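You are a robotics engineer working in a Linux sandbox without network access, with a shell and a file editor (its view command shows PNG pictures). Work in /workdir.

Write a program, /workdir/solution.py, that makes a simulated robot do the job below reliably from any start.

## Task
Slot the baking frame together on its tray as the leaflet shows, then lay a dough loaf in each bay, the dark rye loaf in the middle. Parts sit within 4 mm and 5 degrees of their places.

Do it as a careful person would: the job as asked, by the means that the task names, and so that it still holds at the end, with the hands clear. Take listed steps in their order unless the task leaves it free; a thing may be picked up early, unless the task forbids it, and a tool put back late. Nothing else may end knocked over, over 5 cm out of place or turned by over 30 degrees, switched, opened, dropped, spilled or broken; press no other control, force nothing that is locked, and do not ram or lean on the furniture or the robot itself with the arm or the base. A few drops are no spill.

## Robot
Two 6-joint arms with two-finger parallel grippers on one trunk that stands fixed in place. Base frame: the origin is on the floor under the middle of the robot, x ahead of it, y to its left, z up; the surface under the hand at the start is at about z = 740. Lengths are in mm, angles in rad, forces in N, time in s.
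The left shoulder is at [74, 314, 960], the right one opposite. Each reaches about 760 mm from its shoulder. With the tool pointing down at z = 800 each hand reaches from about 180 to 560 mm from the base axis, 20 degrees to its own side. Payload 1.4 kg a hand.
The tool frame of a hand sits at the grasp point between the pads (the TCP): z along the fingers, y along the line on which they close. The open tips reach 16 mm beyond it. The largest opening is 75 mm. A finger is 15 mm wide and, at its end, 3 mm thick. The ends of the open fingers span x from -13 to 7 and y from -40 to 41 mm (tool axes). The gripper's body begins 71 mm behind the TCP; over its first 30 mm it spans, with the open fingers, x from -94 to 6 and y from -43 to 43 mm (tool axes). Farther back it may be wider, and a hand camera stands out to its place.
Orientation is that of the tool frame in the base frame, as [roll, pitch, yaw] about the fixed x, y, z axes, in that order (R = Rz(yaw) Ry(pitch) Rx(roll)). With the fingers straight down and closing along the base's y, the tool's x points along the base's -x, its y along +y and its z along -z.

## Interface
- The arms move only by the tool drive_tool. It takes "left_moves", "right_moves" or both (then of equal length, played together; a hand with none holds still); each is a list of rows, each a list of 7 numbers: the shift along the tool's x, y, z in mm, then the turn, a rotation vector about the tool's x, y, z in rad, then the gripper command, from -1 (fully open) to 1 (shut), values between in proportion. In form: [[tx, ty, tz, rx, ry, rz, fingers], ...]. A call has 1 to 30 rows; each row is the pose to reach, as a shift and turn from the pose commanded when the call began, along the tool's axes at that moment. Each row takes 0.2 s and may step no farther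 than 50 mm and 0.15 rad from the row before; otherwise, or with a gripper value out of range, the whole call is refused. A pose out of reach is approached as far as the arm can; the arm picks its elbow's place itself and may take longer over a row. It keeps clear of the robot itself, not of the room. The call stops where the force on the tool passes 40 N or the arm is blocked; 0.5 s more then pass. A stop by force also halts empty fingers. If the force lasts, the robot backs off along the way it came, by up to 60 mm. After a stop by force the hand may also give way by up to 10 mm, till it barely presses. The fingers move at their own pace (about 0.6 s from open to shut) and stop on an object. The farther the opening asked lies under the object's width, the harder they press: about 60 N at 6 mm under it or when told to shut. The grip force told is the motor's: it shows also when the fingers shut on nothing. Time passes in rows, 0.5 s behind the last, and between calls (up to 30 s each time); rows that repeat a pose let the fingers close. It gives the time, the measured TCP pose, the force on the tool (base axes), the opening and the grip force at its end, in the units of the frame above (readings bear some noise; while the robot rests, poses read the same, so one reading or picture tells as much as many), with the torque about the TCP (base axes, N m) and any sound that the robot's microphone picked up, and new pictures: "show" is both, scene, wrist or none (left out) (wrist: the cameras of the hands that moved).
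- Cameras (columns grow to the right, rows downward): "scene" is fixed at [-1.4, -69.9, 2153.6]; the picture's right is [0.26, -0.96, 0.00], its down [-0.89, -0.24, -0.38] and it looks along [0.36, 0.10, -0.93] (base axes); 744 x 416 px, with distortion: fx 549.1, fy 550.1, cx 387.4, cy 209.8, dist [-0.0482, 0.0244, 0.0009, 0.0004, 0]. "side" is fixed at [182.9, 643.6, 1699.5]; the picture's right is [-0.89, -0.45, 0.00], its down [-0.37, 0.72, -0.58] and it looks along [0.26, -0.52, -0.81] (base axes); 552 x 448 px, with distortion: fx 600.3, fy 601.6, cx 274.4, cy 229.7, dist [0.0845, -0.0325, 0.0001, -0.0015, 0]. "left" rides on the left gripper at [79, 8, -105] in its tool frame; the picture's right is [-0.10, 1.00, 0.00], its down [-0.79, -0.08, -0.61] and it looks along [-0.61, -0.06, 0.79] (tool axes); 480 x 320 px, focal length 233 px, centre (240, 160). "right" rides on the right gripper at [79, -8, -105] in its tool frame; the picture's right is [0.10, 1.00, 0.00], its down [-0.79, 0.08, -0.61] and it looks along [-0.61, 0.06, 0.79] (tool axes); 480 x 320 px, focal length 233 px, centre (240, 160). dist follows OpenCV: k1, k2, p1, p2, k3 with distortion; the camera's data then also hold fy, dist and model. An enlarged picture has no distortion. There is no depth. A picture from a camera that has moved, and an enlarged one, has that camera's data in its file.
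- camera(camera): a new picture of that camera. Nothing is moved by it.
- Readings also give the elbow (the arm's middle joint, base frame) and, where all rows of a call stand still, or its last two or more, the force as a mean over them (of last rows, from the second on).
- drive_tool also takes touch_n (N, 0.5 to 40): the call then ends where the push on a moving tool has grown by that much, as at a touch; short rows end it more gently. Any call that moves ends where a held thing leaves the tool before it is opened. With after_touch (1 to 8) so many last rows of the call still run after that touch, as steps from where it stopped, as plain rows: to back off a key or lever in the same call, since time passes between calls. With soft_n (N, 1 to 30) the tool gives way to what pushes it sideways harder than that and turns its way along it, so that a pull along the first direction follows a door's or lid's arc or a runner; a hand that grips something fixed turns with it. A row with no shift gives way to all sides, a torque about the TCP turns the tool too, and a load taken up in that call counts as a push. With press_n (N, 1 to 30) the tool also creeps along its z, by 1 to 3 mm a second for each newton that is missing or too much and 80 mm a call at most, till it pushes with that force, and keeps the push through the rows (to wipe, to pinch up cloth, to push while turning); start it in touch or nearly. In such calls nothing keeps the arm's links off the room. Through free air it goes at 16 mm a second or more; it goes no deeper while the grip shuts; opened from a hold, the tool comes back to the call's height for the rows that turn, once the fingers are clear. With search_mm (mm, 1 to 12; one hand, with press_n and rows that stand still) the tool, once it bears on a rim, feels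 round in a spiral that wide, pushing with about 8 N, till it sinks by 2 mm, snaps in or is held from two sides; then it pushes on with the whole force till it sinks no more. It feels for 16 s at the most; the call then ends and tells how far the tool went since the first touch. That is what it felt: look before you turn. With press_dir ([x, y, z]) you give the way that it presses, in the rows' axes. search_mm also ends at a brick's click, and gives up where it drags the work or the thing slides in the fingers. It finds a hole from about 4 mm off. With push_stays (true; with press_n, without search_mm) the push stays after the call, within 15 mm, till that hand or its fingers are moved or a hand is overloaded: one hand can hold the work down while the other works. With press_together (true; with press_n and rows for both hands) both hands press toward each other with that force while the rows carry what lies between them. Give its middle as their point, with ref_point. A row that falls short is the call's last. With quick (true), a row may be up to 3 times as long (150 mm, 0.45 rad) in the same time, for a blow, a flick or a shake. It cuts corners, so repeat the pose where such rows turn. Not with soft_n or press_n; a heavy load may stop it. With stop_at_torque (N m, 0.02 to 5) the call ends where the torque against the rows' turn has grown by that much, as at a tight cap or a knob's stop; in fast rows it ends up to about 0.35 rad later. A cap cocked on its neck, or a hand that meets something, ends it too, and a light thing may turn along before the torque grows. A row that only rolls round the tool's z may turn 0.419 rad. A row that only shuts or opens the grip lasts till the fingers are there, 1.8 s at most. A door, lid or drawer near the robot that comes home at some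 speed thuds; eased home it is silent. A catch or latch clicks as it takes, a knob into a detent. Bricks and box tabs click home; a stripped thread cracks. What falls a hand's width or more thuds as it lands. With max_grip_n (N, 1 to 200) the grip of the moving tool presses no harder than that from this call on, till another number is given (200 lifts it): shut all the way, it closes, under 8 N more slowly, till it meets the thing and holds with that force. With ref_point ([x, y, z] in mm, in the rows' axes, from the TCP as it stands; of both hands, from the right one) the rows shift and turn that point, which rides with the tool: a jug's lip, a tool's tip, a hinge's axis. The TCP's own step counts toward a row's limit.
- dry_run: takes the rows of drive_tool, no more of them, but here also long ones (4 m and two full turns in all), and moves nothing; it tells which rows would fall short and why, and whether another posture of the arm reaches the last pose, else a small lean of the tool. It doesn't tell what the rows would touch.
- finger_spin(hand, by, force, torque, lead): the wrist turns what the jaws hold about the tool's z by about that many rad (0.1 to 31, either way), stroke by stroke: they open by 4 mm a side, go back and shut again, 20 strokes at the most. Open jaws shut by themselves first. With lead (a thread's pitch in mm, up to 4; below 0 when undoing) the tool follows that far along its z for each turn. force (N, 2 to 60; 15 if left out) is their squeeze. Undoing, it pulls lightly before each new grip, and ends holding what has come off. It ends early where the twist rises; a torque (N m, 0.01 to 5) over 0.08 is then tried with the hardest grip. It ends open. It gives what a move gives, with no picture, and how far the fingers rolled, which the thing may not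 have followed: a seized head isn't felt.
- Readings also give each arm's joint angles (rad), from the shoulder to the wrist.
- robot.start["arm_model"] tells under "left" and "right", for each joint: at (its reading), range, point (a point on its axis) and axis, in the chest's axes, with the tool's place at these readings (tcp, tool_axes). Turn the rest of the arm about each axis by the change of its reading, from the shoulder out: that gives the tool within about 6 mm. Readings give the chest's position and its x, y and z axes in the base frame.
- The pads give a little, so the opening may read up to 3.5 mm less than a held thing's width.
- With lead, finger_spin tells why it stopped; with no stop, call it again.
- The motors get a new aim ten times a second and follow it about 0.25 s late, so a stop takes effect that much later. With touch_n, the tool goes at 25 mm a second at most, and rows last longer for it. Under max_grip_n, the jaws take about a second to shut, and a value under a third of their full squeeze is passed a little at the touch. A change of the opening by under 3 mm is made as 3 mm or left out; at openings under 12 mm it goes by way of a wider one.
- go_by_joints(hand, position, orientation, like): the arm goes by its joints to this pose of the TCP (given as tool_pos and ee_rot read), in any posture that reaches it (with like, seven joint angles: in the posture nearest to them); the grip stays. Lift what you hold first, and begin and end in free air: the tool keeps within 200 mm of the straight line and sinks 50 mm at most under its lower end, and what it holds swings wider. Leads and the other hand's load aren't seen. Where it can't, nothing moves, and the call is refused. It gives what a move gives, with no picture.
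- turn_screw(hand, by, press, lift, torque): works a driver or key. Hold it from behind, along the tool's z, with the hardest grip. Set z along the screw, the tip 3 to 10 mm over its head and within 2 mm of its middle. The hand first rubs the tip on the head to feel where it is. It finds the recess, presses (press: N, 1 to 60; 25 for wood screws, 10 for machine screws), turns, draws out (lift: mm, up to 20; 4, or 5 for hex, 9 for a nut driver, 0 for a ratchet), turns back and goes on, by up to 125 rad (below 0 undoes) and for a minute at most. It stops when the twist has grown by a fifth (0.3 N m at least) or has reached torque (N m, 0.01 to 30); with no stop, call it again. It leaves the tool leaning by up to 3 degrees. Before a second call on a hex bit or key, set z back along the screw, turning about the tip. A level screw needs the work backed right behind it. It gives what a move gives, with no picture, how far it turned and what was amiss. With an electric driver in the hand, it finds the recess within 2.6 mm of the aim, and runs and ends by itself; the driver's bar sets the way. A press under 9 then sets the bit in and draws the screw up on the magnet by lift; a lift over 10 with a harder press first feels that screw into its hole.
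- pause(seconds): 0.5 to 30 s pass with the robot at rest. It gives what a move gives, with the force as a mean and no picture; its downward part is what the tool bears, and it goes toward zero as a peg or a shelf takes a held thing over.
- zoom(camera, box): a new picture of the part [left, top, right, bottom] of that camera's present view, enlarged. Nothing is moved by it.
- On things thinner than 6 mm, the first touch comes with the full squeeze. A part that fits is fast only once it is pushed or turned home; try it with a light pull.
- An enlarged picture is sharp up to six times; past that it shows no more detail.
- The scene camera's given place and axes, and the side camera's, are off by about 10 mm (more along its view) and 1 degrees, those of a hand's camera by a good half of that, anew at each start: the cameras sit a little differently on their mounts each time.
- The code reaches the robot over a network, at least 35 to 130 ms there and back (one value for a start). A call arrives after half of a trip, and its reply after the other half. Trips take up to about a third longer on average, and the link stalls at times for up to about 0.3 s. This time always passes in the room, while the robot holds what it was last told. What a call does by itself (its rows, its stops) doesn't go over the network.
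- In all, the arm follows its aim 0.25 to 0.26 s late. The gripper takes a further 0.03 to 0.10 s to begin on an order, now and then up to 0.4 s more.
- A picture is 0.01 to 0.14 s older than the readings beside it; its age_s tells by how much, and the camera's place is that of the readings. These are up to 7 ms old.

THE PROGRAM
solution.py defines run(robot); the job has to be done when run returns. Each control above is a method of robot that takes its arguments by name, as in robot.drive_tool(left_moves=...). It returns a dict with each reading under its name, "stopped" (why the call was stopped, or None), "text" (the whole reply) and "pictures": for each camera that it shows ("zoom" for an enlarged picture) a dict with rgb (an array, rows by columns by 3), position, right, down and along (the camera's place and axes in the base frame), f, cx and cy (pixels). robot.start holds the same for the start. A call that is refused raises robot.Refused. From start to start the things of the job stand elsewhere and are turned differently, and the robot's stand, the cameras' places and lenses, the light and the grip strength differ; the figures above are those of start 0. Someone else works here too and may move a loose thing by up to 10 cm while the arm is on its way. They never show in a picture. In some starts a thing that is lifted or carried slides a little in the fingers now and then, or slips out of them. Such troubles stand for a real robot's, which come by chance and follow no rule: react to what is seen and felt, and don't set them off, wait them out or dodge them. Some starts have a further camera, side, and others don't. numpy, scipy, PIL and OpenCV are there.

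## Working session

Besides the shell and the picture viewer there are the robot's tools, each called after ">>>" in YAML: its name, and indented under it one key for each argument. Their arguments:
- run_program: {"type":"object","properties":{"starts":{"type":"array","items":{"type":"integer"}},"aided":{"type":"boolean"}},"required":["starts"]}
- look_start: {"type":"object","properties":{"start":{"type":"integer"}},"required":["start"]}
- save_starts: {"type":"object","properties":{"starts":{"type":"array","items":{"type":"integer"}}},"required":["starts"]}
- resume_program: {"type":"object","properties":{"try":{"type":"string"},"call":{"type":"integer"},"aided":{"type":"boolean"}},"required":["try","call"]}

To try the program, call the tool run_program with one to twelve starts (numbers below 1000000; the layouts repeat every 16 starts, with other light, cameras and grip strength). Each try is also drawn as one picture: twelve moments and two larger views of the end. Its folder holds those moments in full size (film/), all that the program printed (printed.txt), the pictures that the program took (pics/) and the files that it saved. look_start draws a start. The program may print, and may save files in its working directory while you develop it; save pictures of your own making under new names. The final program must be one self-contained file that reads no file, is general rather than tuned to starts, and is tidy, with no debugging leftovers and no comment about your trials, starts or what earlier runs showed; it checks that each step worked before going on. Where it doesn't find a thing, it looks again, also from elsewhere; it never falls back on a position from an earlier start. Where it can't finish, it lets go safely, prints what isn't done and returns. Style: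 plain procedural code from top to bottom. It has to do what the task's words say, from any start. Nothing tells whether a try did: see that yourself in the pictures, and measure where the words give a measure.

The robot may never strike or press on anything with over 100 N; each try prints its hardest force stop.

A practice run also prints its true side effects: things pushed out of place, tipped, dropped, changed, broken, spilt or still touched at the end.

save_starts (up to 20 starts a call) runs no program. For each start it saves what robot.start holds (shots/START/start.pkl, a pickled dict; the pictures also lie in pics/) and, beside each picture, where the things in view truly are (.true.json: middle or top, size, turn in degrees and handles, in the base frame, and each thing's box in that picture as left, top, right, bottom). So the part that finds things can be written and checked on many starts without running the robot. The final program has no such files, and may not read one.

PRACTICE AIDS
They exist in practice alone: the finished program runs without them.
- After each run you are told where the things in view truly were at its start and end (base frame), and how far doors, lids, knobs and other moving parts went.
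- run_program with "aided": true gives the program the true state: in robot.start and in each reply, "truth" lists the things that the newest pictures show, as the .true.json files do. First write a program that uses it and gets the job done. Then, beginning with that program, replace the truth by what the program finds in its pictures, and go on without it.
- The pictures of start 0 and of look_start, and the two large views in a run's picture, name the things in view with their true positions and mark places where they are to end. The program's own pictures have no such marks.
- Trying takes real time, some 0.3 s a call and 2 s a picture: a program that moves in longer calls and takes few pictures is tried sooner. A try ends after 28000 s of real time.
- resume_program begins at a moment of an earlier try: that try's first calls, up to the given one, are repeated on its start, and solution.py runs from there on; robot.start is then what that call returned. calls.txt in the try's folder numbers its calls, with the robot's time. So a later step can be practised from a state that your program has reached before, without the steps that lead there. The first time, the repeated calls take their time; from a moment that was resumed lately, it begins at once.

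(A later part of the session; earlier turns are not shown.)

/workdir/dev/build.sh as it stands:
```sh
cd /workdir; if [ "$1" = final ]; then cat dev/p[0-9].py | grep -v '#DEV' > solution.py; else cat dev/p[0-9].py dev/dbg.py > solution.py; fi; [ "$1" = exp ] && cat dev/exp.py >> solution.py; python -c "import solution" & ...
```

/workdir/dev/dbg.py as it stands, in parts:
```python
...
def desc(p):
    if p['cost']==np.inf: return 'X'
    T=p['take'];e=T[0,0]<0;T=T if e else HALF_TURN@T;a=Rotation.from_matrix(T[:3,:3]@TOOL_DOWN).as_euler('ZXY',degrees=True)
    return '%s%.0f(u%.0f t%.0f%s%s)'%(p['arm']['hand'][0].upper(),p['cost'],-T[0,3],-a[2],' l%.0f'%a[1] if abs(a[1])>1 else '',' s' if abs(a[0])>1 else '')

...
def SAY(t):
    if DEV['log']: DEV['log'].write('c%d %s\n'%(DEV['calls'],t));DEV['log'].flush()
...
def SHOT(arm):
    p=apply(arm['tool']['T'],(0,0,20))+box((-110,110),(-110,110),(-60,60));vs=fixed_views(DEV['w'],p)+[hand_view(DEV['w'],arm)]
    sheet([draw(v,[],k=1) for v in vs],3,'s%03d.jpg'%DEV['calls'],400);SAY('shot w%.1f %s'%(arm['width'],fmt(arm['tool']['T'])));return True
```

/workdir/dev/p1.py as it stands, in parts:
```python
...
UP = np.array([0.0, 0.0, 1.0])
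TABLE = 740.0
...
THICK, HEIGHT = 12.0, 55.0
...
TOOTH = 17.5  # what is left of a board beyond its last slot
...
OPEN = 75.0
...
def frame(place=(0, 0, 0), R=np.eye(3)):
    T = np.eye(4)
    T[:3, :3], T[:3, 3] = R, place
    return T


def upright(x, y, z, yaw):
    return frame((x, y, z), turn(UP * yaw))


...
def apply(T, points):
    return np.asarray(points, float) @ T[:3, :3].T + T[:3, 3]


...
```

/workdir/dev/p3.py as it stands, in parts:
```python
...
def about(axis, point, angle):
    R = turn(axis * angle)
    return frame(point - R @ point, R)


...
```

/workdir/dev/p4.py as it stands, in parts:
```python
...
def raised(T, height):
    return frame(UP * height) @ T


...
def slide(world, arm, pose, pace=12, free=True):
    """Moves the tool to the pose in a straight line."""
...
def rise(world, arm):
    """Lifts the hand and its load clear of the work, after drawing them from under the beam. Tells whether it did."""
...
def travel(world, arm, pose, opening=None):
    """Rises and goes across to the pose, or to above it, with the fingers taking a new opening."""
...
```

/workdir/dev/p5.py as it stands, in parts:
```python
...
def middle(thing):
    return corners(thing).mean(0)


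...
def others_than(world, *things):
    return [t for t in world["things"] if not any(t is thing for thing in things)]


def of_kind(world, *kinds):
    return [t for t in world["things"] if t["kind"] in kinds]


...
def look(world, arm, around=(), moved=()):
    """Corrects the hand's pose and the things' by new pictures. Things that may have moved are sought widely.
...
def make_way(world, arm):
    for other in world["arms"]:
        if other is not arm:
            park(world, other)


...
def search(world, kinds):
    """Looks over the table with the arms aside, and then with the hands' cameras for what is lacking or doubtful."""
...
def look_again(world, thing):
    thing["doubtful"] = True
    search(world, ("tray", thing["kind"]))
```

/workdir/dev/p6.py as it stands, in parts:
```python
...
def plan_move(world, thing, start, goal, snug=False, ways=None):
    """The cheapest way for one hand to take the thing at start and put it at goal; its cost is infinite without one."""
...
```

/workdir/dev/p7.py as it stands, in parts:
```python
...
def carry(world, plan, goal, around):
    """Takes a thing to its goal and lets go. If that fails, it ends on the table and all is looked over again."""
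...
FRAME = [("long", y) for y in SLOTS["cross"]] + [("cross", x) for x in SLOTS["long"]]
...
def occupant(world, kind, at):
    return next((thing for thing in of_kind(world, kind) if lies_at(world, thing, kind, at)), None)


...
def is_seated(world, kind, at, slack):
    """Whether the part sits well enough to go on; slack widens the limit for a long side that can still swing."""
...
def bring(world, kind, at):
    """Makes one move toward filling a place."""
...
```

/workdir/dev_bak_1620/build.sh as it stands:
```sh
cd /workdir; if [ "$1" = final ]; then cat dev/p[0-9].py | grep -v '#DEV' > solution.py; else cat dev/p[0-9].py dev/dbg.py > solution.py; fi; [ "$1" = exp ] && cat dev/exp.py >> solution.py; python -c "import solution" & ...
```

```bash
cd /workdir && sed -i 's/np.array((24, 32, 39, 45, 50)) \* DEG/np.arange(25, 50, 4) * DEG/' dev/p6.py && cat > dev/exp.py <<'E'
# experiment: the far long side is toppled outward (B) and inward (A), and must be recovered
def topple(world,board,case):
    plan=plan_move(world,board,board['T'],raised(board['T'],3));arm=plan['arm'];SAY('== TOPPLE '+case+desc(plan));make_way(world,arm)
    out=board['T'][:3,1]*np.sign(board['T'][0,1])
    if case=='B':
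        pose=board['T']@plan['take'];tip=apply(pose,(0,0,16));pose=frame(out*((middle(board)-tip)@out)+UP*(TABLE+47-tip[2]))@pose
        travel(world,arm,frame(-25*out)@raised(pose,50),1.0);look(world,arm);slide(world,arm,frame(-25*out)@pose);slide(world,arm,frame(14*out)@pose,6,False);slide(world,arm,frame(-10*out)@raised(pose,30),8,False)
    elif take(world,plan):
        pose=arm['tool']['T'];lean=np.arcsin(np.clip(pose[:3,2]@out,-1,1))
        pose=raised(about(np.cross(out,UP),pose[:3,3],max(0,.45-lean))@pose,14);slide(world,arm,pose,6,False);let_go(world,arm,OPEN);slide(world,arm,raised(pose,40),8,False)
    world['things']=others_than(world,board);rise(world,arm);search(world,('tray','long'))
def assemble(world):
    for _ in range(3):
        if not is_seated(world,*FRAME[0],2): bring(world,*FRAME[0])
    board=[t for t in of_kind(world,'long') if t is not occupant(world,*FRAME[0])][0];home=board['T']
    for case in 'BA':
        topple(world,board,case)
        for k in range(5):
            if not is_seated(world,*FRAME[1],2.5): bring(world,*FRAME[1])
        ok=is_seated(world,*FRAME[1],2.5) and is_seated(world,*FRAME[0],2.5);SAY('EXP %s %s'%(case,ok));world['rightings']=0
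        if not ok or case=='A': return
        board=occupant(world,*FRAME[1]);plan=plan_move(world,board,board['T'],home@upright(0,0,0,0));SAY('== BACK '+desc(plan))
        if plan['cost']==np.inf:
            for back in (20,40,60,80):
                home=frame((-20,0,0))@home;plan=plan_move(world,board,board['T'],home)
                if plan['cost']<np.inf: break
        if plan['cost']==np.inf: return
        carry(world,plan,lambda:home,[]);look_again(world,board)
        board=[t for t in of_kind(world,'long') if t is not occupant(world,*FRAME[0])][0]
_let_go=let_go
def let_go(world,arm,opening):
    if arm['held'].get('span') in (TOOTH,HEIGHT): SHOT(arm)
    _let_go(world,arm,opening)
_take=take
def take(world,plan):
    r=_take(world,plan)
    if plan['span'] in (TOOTH,HEIGHT): SAY('took span %.0f %s w%.1f'%(plan['span'],r,plan['arm']['width']));SHOT(plan['arm'])
    return r
E
cp dev/exp.py dev/exp_topple.py; sh dev/build.sh exp
```

```text
2507 solution.py
```

>>> run_program:
  starts: [143,1014,1011]
  aided: true

```text
start 143: the program crashed; ended at 144 s after 84 calls; force stops 0; side effects: none; picture: runs/065_start143/film.png
truly, at the start (base frame, mm): frame baking tray middle [430.0, -109.0, 748.0], turned 73.0 degrees; long frame side middle [597.0, -112.0, 767.0], turned -90.0 degrees; long frame side middle [649.0, -72.0, 767.0], turned -94.0 degrees; frame cross board middle [508.0, 132.0, 767.0], turned 3.0 degrees; frame cross board middle [495.0, 188.0, 767.0], turned -9.0 degrees; frame cross board middle [511.0, 250.0, 767.0], turned -7.0 degrees; frame cross board middle [512.0, 322.0, 767.0], turned 7.0 degrees; rye dough loaf middle [314.0, -384.0, 759.0], turned -92.0 degrees; white dough loaf middle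 [577.0, -395.0, 771.0], turned 114.0 degrees; white dough loaf middle [691.0, -371.0, 759.0], turned 166.0 degrees; floured loaf board middle [508.0, -417.0, 746.0], turned -82.0 degrees
truly, at the end (base frame, mm): frame baking tray middle [430.0, -109.0, 748.0], turned 73.0 degrees; long frame side middle [490.0, -128.0, 771.0], turned -107.0 degrees; long frame side middle [649.0, -72.0, 767.0], turned -94.0 degrees; frame cross board middle [508.0, 132.0, 767.0], turned 3.0 degrees; frame cross board middle [495.0, 188.0, 767.0], turned -9.0 degrees; frame cross board middle [511.0, 250.0, 767.0], turned -7.0 degrees; frame cross board middle [512.0, 322.0, 767.0], turned 7.0 degrees; rye dough loaf middle [314.0, -384.0, 759.0], turned -92.0 degrees; white dough loaf middle [577.0, -395.0, 771.0], turned 114.0 degrees; white dough loaf middle [691.0, -371.0, 759.0], turned 166.0 degrees; floured loaf board middle [508.0, -417.0, 746.0], turned -82.0 degrees; baking frame leaflet middle [840.0, -77.0, 873.0], turned -97.0 degrees
calls 84 real 160
Traceback (most recent call last):
  File "solution.py", line 2464, in run
    try: _run(Spy(robot))
         ~~~~^^^^^^^^^^^^
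  File "solution.py", line 2402, in run
    assemble(world)
    ~~~~~~~~^^^^^^^
  File "solution.py", line 2486, in assemble
    topple(world,board,case)
    ~~~~~~^^^^^^^^^^^^^^^^^^
  File "solution.py", line 2472, in topple
    plan=plan_move(world,board,board['T'],raised(board['T'],3));arm=plan['arm'];SAY('== TOPPLE '+case+desc(plan));make_way(world,arm)
                                                                    ~~~~^^^^^^^
KeyError: 'arm'

start 1014: the program crashed; ended at 155 s after 85 calls; force stops 0; side effects: none; picture: runs/065_start1014/film.png
truly, at the start (base frame, mm): frame baking tray middle [464.0, -71.0, 748.0], turned -90.0 degrees; long frame side middle [609.0, -122.0, 767.0], turned -92.0 degrees; long frame side middle [647.0, -77.0, 767.0], turned -91.0 degrees; frame cross board middle [428.0, 139.0, 767.0], turned 1.0 degrees; frame cross board middle [537.0, 195.0, 767.0], turned 1.0 degrees; frame cross board middle [544.0, 252.0, 767.0], turned 5.0 degrees; frame cross board middle [533.0, 313.0, 767.0], turned 13.0 degrees; rye dough loaf middle [354.0, -498.0, 771.0], turned 105.0 degrees; white dough loaf middle [469.0, -428.0, 771.0], turned -77.0 degrees; white dough loaf middle [635.0, -387.0, 759.0], turned -76.0 degrees; floured loaf board middle [469.0, -428.0, 746.0], turned -72.0 degrees
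truly, at the end (base frame, mm): frame baking tray middle [464.0, -71.0, 748.0], turned -90.0 degrees; long frame side middle [528.0, -72.0, 771.0], turned -90.0 degrees; long frame side middle [647.0, -77.0, 767.0], turned -91.0 degrees; frame cross board middle [428.0, 139.0, 767.0], turned 1.0 degrees; frame cross board middle [537.0, 195.0, 767.0], turned 1.0 degrees; frame cross board middle [544.0, 252.0, 767.0], turned 5.0 degrees; frame cross board middle [533.0, 313.0, 767.0], turned 13.0 degrees; rye dough loaf middle [354.0, -498.0, 771.0], turned 105.0 degrees; white dough loaf middle [469.0, -428.0, 771.0], turned -77.0 degrees; white dough loaf middle [635.0, -387.0, 759.0], turned -76.0 degrees; baking frame leaflet middle [818.0, -73.0, 873.0], turned -78.0 degrees; floured loaf board middle [469.0, -428.0, 746.0], turned -72.0 degrees
calls 85 real 175
Traceback (most recent call last):
  File "solution.py", line 2464, in run
    try: _run(Spy(robot))
         ~~~~^^^^^^^^^^^^
  File "solution.py", line 2402, in run
    assemble(world)
    ~~~~~~~~^^^^^^^
  File "solution.py", line 2486, in assemble
    topple(world,board,case)
    ~~~~~~^^^^^^^^^^^^^^^^^^
  File "solution.py", line 2472, in topple
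    plan=plan_move(world,board,board['T'],raised(board['T'],3));arm=plan['arm'];SAY('== TOPPLE '+case+desc(plan));make_way(world,arm)
                                                                    ~~~~^^^^^^^
KeyError: 'arm'

start 1011: the program crashed; ended at 152 s after 84 calls; force stops 0; side effects: none; picture: runs/065_start1011/film.png
truly, at the start (base frame, mm): frame baking tray middle [378.0, -137.0, 748.0], turned -82.0 degrees; long frame side middle [543.0, -104.0, 767.0], turned -87.0 degrees; long frame side middle [610.0, -64.0, 767.0], turned -82.0 degrees; frame cross board middle [481.0, 87.0, 767.0], turned 6.0 degrees; frame cross board middle [409.0, 145.0, 767.0], turned 4.0 degrees; frame cross board middle [413.0, 195.0, 767.0], turned 5.0 degrees; frame cross board middle [522.0, 265.0, 767.0], turned -22.0 degrees; rye dough loaf middle [297.0, -505.0, 767.0], turned 124.0 degrees; white dough loaf middle [416.0, -407.0, 771.0], turned 71.0 degrees; white dough loaf middle [594.0, -387.0, 768.0], turned -34.0 degrees; floured loaf board middle [446.0, -435.0, 746.0], turned -84.0 degrees
truly, at the end (base frame, mm): frame baking tray middle [378.0, -137.0, 748.0], turned -82.0 degrees; long frame side middle [441.0, -128.0, 771.0], turned -82.0 degrees; long frame side middle [610.0, -64.0, 767.0], turned -82.0 degrees; frame cross board middle [481.0, 87.0, 767.0], turned 6.0 degrees; frame cross board middle [409.0, 145.0, 767.0], turned 4.0 degrees; frame cross board middle [413.0, 195.0, 767.0], turned 5.0 degrees; frame cross board middle [522.0, 265.0, 767.0], turned -22.0 degrees; rye dough loaf middle [297.0, -505.0, 767.0], turned 124.0 degrees; white dough loaf middle [416.0, -407.0, 771.0], turned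 71.0 degrees; white dough loaf middle [594.0, -387.0, 768.0], turned -34.0 degrees; floured loaf board middle [446.0, -435.0, 746.0], turned -84.0 degrees; baking frame leaflet middle [781.0, -54.0, 873.0], turned -94.0 degrees
calls 84 real 170
Traceback (most recent call last):
  File "solution.py", line 2464, in run
    try: _run(Spy(robot))
         ~~~~^^^^^^^^^^^^
  File "solution.py", line 2402, in run
    assemble(world)
    ~~~~~~~~^^^^^^^
  File "solution.py", line 2486, in assemble
    topple(world,board,case)
    ~~~~~~^^^^^^^^^^^^^^^^^^
  File "solution.py", line 2472, in topple
    plan=plan_move(world,board,board['T'],raised(board['T'],3));arm=plan['arm'];SAY('== TOPPLE '+case+desc(plan));make_way(world,arm)
                                                                    ~~~~^^^^^^^
KeyError: 'arm'
```

```bash
cd /workdir; ls; ls dev; cat dev/exp.py; wc -l dev/p?.py; ls runs | tail -8
```

```text
dev
dev_bak_0956
dev_bak_1216
dev_bak_1305
dev_bak_1620
dev_bak_ctx5
pics
runs
shots
solution.py
solution_025.py
solution_032.py
solution_042.py
start0
v
a1.py
a10.py
a11.py
a12.py
a13.py
a14.py
a2.py
a3.py
a4.py
a5.py
a6.py
a7.py
a8.py
a9.py
b1.py
b10.py
b11.py
b12.py
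b13.py
b2.py
b3.py
b4.py
b5.py
b6.py
b7.py
b8.py
b9.py
base0.py
build.sh
c1.py
c2.py
c3.py
c4.py
c5.py
c6.py
c7.py
c8.py
cmp.py
d1.py
d2.py
dbg.py
ed.py
exp.py
exp_drop.py
exp_flip.py
exp_lean.py
exp_nudge.py
exp_rye.py
exp_sweep.py
exp_topple.py
exp_wrongbay.py
fl.sh
h1.py
kin0.py
le.sh
lg.sh
lib.py
ll.sh
mv.py
ob.py
p1.py
p2.py
p3.py
p4.py
p5.py
p6.py
p7.py
pc.py
s9.py
sh.py
slips.py
sol_015.py
summ.py
t1.py
t2.py
t3.py
t4.py
t5.py
t6.py
t7.py
t8.py
tr.py
unused.py
w1.py
w2.py
# experiment: the far long side is toppled outward (B) and inward (A), and must be recovered
def topple(world,board,case):
    plan=plan_move(world,board,board['T'],raised(board['T'],3));arm=plan['arm'];SAY('== TOPPLE '+case+desc(plan));make_way(world,arm)
    out=board['T'][:3,1]*np.sign(board['T'][0,1])
    if case=='B':
        pose=board['T']@plan['take'];tip=apply(pose,(0,0,16));pose=frame(out*((middle(board)-tip)@out)+UP*(TABLE+47-tip[2]))@pose
        travel(world,arm,frame(-25*out)@raised(pose,50),1.0);look(world,arm);slide(world,arm,frame(-25*out)@pose);slide(world,arm,frame(14*out)@pose,6,False);slide(world,arm,frame(-10*out)@raised(pose,30),8,False)
    elif take(world,plan):
        pose=arm['tool']['T'];lean=np.arcsin(np.clip(pose[:3,2]@out,-1,1))
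        pose=raised(about(np.cross(out,UP),pose[:3,3],max(0,.45-lean))@pose,14);slide(world,arm,pose,6,False);let_go(world,arm,OPEN);slide(world,arm,raised(pose,40),8,False)
    world['things']=others_than(world,board);rise(world,arm);search(world,('tray','long'))
def assemble(world):
    for _ in range(3):
        if not is_seated(world,*FRAME[0],2): bring(world,*FRAME[0])
    board=[t for t in of_kind(world,'long') if t is not occupant(world,*FRAME[0])][0];home=board['T']
    for case in 'BA':
        topple(world,board,case)
        for k in range(5):
            if not is_seated(world,*FRAME[1],2.5): bring(world,*FRAME[1])
        ok=is_seated(world,*FRAME[1],2.5) and is_seated(world,*FRAME[0],2.5);SAY('EXP %s %s'%(case,ok));world['rightings']=0
        if not ok or case=='A': return
        board=occupant(world,*FRAME[1]);plan=plan_move(world,board,board['T'],home@upright(0,0,0,0));SAY('== BACK '+desc(plan))
        if plan['cost']==np.inf:
            for back in (20,40,60,80):
                home=frame((-20,0,0))@home;plan=plan_move(world,board,board['T'],home)
                if plan['cost']<np.inf: break
        if plan['cost']==np.inf: return
        carry(world,plan,lambda:home,[]);look_again(world,board)
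        board=[t for t in of_kind(world,'long') if t is not occupant(world,*FRAME[0])][0]
_let_go=let_go
def let_go(world,arm,opening):
    if arm['held'].get('span') in (TOOTH,HEIGHT): SHOT(arm)
    _let_go(world,arm,opening)
_take=take
def take(world,plan):
    r=_take(world,plan)
    if plan['span'] in (TOOTH,HEIGHT): SAY('took span %.0f %s w%.1f'%(plan['span'],r,plan['arm']['width']));SHOT(plan['arm'])
    return r
   220 dev/p1.py
   251 dev/p2.py
   183 dev/p3.py
   266 dev/p4.py
   485 dev/p5.py
   279 dev/p6.py
   725 dev/p7.py
    12 dev/pc.py
  2421 total
063_start143
063_start189
064_start1008
064_start1018
064_start143
065_start1011
065_start1014
065_start143
```

```bash
cd /workdir; cat dev/p6.py
```

```text
# ---------------------------------------------------------------- choosing a grip

BOARD_BITE = 15.0
LOAF_SQUEEZE = 5.0  # N; dough keeps a dent from about 7 N on
LOAF_RELEASE = 56.0
LOAF_TIPS = 9.0  # height of the fingertips on a loaf
LOAF_FALL = 15.0  # the fingers stop short in a bay, and the loaf sinks this much at most
FINGER_WAIST = (6, 0, -17)  # up to here the fingers, open round a loaf, fit into a bay
HALF_TURN = upright(0, 0, 0, np.pi)


def gripper_points(width):
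    """Points on the edges of the fingers, the palm and the camera, in the tool's axes."""
    blocks = np.vstack([gripper_blocks(width)[:9], [HAND_CAMERA]])
    edges = np.vstack([blocks[:, :4] * (1 - t) + blocks[:, 4:] * t for t in (0, 0.5, 1)]).reshape(-1, 3)
    return np.vstack([edges, np.linspace(blocks[8, 1], blocks[8, 3], 7)])


def board_grip(shift, tilt, lean):
    """The tool in a board's axes before and after the fingers shut; they swing the board into their own plane."""
    height = HEIGHT - BOARD_BITE
    return dict(take=tool_pose(-shift, 0, height * np.cos(lean) + 7 * abs(np.sin(lean)), 0, tilt, lean),
                held=tool_pose(-shift, 0, height, 0, tilt), span=THICK,
                opening=THICK / np.cos(lean) + 31 * abs(np.tan(lean)) + 14)


def loaf_grip(shift, tilt, lean, tips=LOAF_TIPS):
    """The tool in a loaf's axes, with the fingertips just under its belly."""
    height = max(tips, 23 * abs(np.sin(lean))) + 16 * np.cos(tilt) * np.cos(lean)
    back = shift + 12 * np.sin(tilt) - 8 * np.sin(lean) ** 2
    pose = tool_pose(-back, (LOAF_SIZE[2] / 2 - height) * np.tan(lean), height, 0, tilt, lean)
    opening = 60.0 if lean or tilt < -0.5 else 70.0
    return dict(take=pose, held=pose, span=LOAF_SIZE[1], opening=opening, squeeze=LOAF_SQUEEZE)


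def width_share(along):
    """How wide a loaf is that far from its middle, as a share of its width there."""
    return max(0.1, 1 - (abs(along) / 46.5) ** 2.5) ** 0.4


def end_grip(shift, tilt, lean):
    """A light grip near an end of a loaf, and where the tool is on the loaf once that has swung over in the fingers."""
    swung = loaf_grip(-shift, tilt - np.sign(shift) * 35 * DEG, 0, 12)
    return dict(loaf_grip(shift, tilt, lean, 12), held=swung["held"], opening=58.0, squeeze=3.0)


def flat_grip(shift, tilt, lean):
    """The tool over the middle of a fallen board, with a fingertip on either of its long edges."""
    height = 16 * np.cos(tilt) + 7 * abs(np.sin(tilt)) - THICK / 2
    pose = tool_pose(-shift - 12 * np.sin(tilt), 0, height, 0, tilt, lean)
    return dict(take=pose, held=pose, span=HEIGHT, opening=68.0)


def tooth_grip(end, side, heading, tilt):
    """The tool over a fallen board, with one fingertip in its last slot and the other beyond its end."""
    pose = tool_pose(end, side * (HEIGHT - SLOT_DEPTH) / 2, 1 - THICK / 2, heading, tilt) @ frame((-6, 0, -16))
    opening = TOOTH + 7.5
    return dict(take=pose, held=pose, span=TOOTH, opening=opening, points=gripper_points(opening), cost=4 + 6 * tilt)


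def stacked(grips):
    return {key: np.array([grip[key] for grip in grips]) for key in grips[0]}


def grip_table(make_grip, shifts, scale, tilts, leans):
    """The ways to take a thing, from either end, and what speaks against each. The first shift is the best."""
    grips = []
    for shift, tilt, lean in itertools.product(shifts, np.array(tilts) * DEG, np.array(leans) * DEG):
        grip = make_grip(shift, tilt, lean)
        grip["points"] = gripper_points(grip["opening"])
        slant = (tilt / 0.35) ** 2 + abs(lean) / 0.07 + 8 * (abs(lean) > 0.7)
        grip["cost"] = ((shift - shifts[0]) / scale) ** 2 + slant
        grips += [grip, dict(grip, take=HALF_TURN @ grip["take"], held=HALF_TURN @ grip["held"])]
    return stacked(grips)


TILTS, LEANS = (0, 8, 16, 24, 32, 39, 45, -8, -16, -24, -32, -39), range(-42, 43, 6)
GRIPS = {"long": grip_table(board_grip, (0, 20, -20, 70, 105), 35, TILTS, LEANS),
         "cross": grip_table(board_grip, (20, 5, -15, -35, 40), 35, TILTS, LEANS),
         **dict.fromkeys(LOAVES, grip_table(loaf_grip, (3, -2), 3, TILTS, LEANS))}
END_GRIPS = grip_table(end_grip, (22, -22), 99, TILTS, LEANS)
FORKS = grip_table(lambda *how: dict(loaf_grip(*how), opening=OPEN), (3,), 3, (24, 32, 39, 45), range(-18, 19, 6))
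FLAT_GRIPS = {"long": grip_table(flat_grip, (-20, 20, -70, 70, 105), 60, TILTS, (0, -6, 6)),
              "cross": grip_table(flat_grip, (-36, 42, -20, 20), 60, TILTS, (0, -6, 6))}


def pick(grips, which):
    return {key: values[which] for key, values in grips.items()}


def leans_far(grips):
    return abs(grips["take"][..., 2, 1]) > 0.25


def stance(thing, slight=0.1):
    """The pose in which a thing is taken. A loaf's roll, and a slight pitch, show too little to go by them."""
    T = thing["T"]
    if not is_loaf(thing):
        return T
    pitch = -np.arcsin(T[2, 0]) * (abs(T[2, 0]) > slight)
    return frame(middle(thing), turn(UP * yaw_of(T)) @ turn((0, pitch, 0))) @ frame(-UP * LOAF_SIZE[2] / 2)


def pose_costs(world, arm, thing, poses, points, least_room=0.07, lift=30):
    """What speaks against each tool pose: little room for the joints, there or that much higher, and things near."""
    read = inverse(stand(arm)) @ poses
    room = np.minimum(solve_angles(arm, read)[1], solve_angles(arm, raised(read, lift))[1] + 0.02)
    costs = np.where(room > least_room, 4 * ramp(room, 0.25, 0.07) ** 2, np.inf)
    which = np.flatnonzero(room > least_room)
    poses, points = poses[which], np.broadcast_to(points, (len(poses),) + points.shape[-2:])[which]
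    cloud = points @ poses[:, :3, :3].swapaxes(1, 2) + poses[:, None, :3, 3]
    back = poses[:, None, :3, 2] / poses[:, None, 2:3, 2]
    heights = cloud[..., 2] - floor_at(world, cloud) + 7 * (points[..., 2] > 10)
    gaps = [np.maximum(heights, np.where(is_loaf(thing) & (points[..., 2] > 0), -2, -np.inf))]
    gaps += [np.linalg.norm((cloud + 30 * back - foot(arm))[..., :2], axis=-1) - 75]
    gaps += [distance_to(t, cloud) for t in others_than(world, thing)
             if t["kind"] != "tray" and distance_to(t, poses[:, :3, 3]).min(initial=999) < 160]
    gap = np.min(gaps, (0, 2), initial=99)
    costs[which] += np.where(gap > -3, 3 * (np.maximum(0, 7 - gap) / 5) ** 2, np.inf)
    gap = np.min([distance_to(beam(arm), cloud + height * back) for height in (0, 25, 50)], (0, 2), initial=99)
    costs[which] += np.where(gap > 11, 25 * ramp(gap, 25, 11), np.inf)
    return costs


def swing_cost(thing, start, goal):
    return (np.linalg.norm(step_between(start, goal)[3:]) * thing["shape"]["size"][0] / 250) ** 2


def grips_for(thing, snug):
    """A snug goal leaves the fingers just their own room, so the tool may not lean there, nor tilt far."""
    grips = GRIPS[thing["kind"]]
    tilt, lean = -np.arcsin(grips["take"][:, 2, :2].T) / DEG
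    plain = (abs(tilt) < 25) & (abs(lean) < 1) & (tilt > (-9 if is_loaf(thing) else -25))
    return pick(grips, plain) if snug else grips


def ways_to_take(world, thing, start, grips):
    """For each hand, the best grips by which it can take the thing at start. Those like one that failed cost more."""
    poses, ways = start @ grips["take"], []
    for arm in world["arms"]:
        costs = grips["cost"] + pose_costs(world, arm, thing, poses, grips["points"])
        for pose in arm["failed"]:
            costs += 7 * np.exp(-np.sum(((poses - pose) / (0.35, 0.35, 0.35, 40)) ** 2, (1, 2)))
        which = np.argsort(costs)[:min(120, np.isfinite(costs).sum())]
        if len(which):
            ways.append((arm, dict(pick(grips, which), cost=costs[which])))
    return ways


def plan_move(world, thing, start, goal, snug=False, ways=None):
    """The cheapest way for one hand to take the thing at start and put it at goal; its cost is infinite without one."""
    opened = gripper_points(20 if snug else thing["shape"]["size"][1] + 12)
    best = dict(cost=np.inf)
    for arm, grips in ways_to_take(world, thing, start, grips_for(thing, snug)) if ways is None else ways:
        for end in (np.eye(4), HALF_TURN):
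            costs = pose_costs(world, arm, thing, raised(goal, 3) @ end @ grips["held"], opened, lift=62)
            costs += grips["cost"] + swing_cost(thing, start, goal @ end)
            if goal[2, 3] > FRAME_TOP - 5:
                costs += np.where(abs(grips["held"][:, 2, 1]) < 0.01, 12, np.inf)
            if costs.min() < best["cost"]:
                best = dict(pick(grips, costs.argmin()), arm=arm, thing=thing, end=end, cost=costs.min())
    return best


def plan_direct(world, things, goal, snug):
    return min((plan_move(world, thing, stance(thing), goal, snug) for thing in things), key=lambda p: p["cost"])


def free_spots(world, thing, run_out=6):
    """Poses at which the thing can be set down on the table or the plank, within the ground that is known to bear."""
    length, width, _ = thing["shape"]["size"]
    footprint = box(np.linspace(-1, 1, 15) * (length / 2 + run_out), np.linspace(-1, 1, 5) * (width / 2 + 10), (8,))
    spots = np.array([upright(x, y, 0, k * np.pi / 8) for x, y in GRID[::12, ::12].reshape(-1, 2) for k in range(8)])
    points = footprint @ spots[:, :3, :3].swapaxes(1, 2) + spots[:, None, :3, 3]
    floors = floor_at(world, points)
    spots[:, 2, 3] = floors.max(1)
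    points[..., 2] += floors
    free = (world["ground"].find_simplex(points[..., :2]) >= 0) & (floors == floors[:, :1])
    for other in others_than(world, thing):
        free &= distance_to(other, points) > 6
    return list(np.random.default_rng(0).permutation(spots[free.all(1)])[:400])


def crossings(world):
    """Poses at which a loaf can rest for a moment on the frame, where two of its boards cross."""
    return [place_on_tray(world, "long", 0.93 * y) @ upright(0.97 * x, 0, HEIGHT, yaw)
            for y in SLOTS["cross"] for x in SLOTS["long"] for yaw in np.arange(4) * np.pi / 4]


def plan_detour(world, things, goal, snug, further=1):
    """A move of one of the things to a spot from which it can go on to the goal with a new grip or the other hand."""
    spots = free_spots(world, things[0]) + (crossings(world) if snug else [])
    plain = grips_for(things[0], True)
    onward = [plan_move(world, things[0], spot, goal, snug, ways_to_take(world, things[0], spot, plain))["cost"]
              for spot in spots]
    best = dict(cost=np.inf)
    for thing in things:
        ways = ways_to_take(world, thing, stance(thing), grips_for(thing, False))
        least = min([grips["cost"][0] for _, grips in ways], default=np.inf)
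        for k in np.argsort(onward):
            if least + onward[k] < best["cost"] - 1:
                plan = plan_move(world, thing, stance(thing), spots[k], ways=ways)
                plan["cost"] += onward[k] + np.linalg.norm((spots[k] - thing["T"])[:3, 3]) / 150
                best = min(best, dict(plan, spot=spots[k]), key=lambda p: p["cost"])
    if best["cost"] == np.inf and further and min(onward, default=np.inf) < np.inf:
        return plan_detour(world, things, spots[np.argmin(onward)], False, further - 1)
    return best


def plan_aside(world, loaf, grips, run_out):
    """How a hand can take a loaf by one of these grips, and the free strip on which it can lay it down."""
    ways = ways_to_take(world, loaf, stance(loaf), grips)
    best = dict(cost=np.inf)
    for spot in free_spots(world, loaf, run_out):
        plan = plan_move(world, loaf, stance(loaf), spot, ways=ways)
        plan["cost"] += np.linalg.norm(spot[:3, 3] - middle(loaf)) / 80
        best = min(best, dict(plan, spot=spot), key=lambda p: p["cost"])
    return best


def plan_swivel(world, arm, loaf):
    """The steps by which open fingers, set askew round a loaf, turn it on the spot till it points at the arm."""
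    lying, outward = stance(loaf), middle(loaf) - foot(arm)
    off = (np.arctan2(outward[1], outward[0]) - yaw_of(lying) + np.pi / 2) % np.pi - np.pi / 2
    steps = []
    for angle in np.sign(off) * np.arange(30 * DEG, abs(off) + 30 * DEG, 15 * DEG):
        poses = upright(*lying[:3, 3], yaw_of(lying) + angle) @ FORKS["take"]
        costs = FORKS["cost"] + pose_costs(world, arm, loaf, poses, FORKS["points"], 0.05)
        if costs.min() == np.inf:
            break
        steps.append(dict(pick(dict(FORKS, take=inverse(lying) @ poses), costs.argmin()), arm=arm, thing=loaf))
        steps[-1]["note"] = desc(dict(pick(FORKS, costs.argmin()), arm=arm, cost=costs.min()))  #DEV
    return steps


def bay_grips(loaf):
    """The shallow grips for which a bay leaves room."""
    tips = FRAME_TOP - 33 - stance(loaf)[2, 3]
    return grip_table(lambda *how: dict(loaf_grip(*how, tips), opening=LOAF_RELEASE), (0,), 3, (0, 8, 16, -8), (0,))


def takeover_costs(world, taker, board, poses, givers, least_room):
    """What speaks against each plain grip on a board in the air: by the giver's pose on it, by its pose, by grip."""
    grips = grips_for(board, True)
    clouds = grips["points"] @ grips["take"][:, :3, :3].swapaxes(1, 2) + grips["take"][:, None, :3, 3]
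    gaps = np.array([KDTree(apply(T, gripper_points(HEIGHT + 10))).query(clouds)[0].min(1) for T in givers])
    costs = [pose_costs(world, taker, board, T @ grips["take"], grips["points"], least_room, 70) for T in poses]
    return np.where(gaps > 25, 8 * ramp(gaps, 50, 25), np.inf)[:, None] + costs + grips["cost"]


def fallen_grips(board, face):
    """The ways to take a board that has fallen on that face. Those on its end teeth reach much farther out."""
    kind, flat = board["kind"], FLAT_GRIPS[board["kind"]]
    ends, tilts = np.array((-0.5, 0.5)) * (LENGTH[kind] - TOOTH), np.arange(25, 50, 4) * DEG
    side = face if kind == "long" else -face
    teeth = stacked([tooth_grip(*how) for how in itertools.product(ends, [side], (-np.pi / 2, np.pi / 2), tilts)])
    grips = {key: np.concatenate([flat[key], teeth[key]]) for key in flat}
    poses = frame(UP * HEIGHT / 2, turn((face * np.pi / 2, 0, 0))) @ grips["take"]
    return dict(grips, take=poses, held=poses)


def plan_handover(world, board):
    """How one hand can take a fallen board and hold it up aslant, so that the other can take it by its upper edge."""
    face = -np.sign(board["T"][2, 1])
    aslant = np.array([upright(x, y, work_top(world) + 60, yaw) @ frame(R=turn((-face * np.pi / 4, 0, 0)))
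                       for x, y, yaw in box((340, 400, 460), (0, -90, 90), np.arange(16) * np.pi / 8)])
    best = dict(cost=np.inf)
    for giver, grips in ways_to_take(world, board, board["T"], fallen_grips(board, face)):
        taker, grips = next(arm for arm in world["arms"] if arm is not giver), pick(grips, slice(20))
        poses = aslant[aslant[:, 1, 2] * SIDE[taker["hand"]] > 0.4]
        costs = np.sort(takeover_costs(world, taker, board, poses, grips["held"], 0.15))[..., :3].mean(2)
        for row, held, points, cost in zip(costs, grips["held"], grips["points"], grips["cost"]):
            row += cost + pose_costs(world, giver, board, poses @ held, points, 0.12, 70)
        if costs.min() < best["cost"]:
            how, where = np.unravel_index(costs.argmin(), costs.shape)
            best = dict(pick(grips, how), arm=giver, taker=taker, thing=board, pose=poses[where], cost=costs.min())
    return best
```

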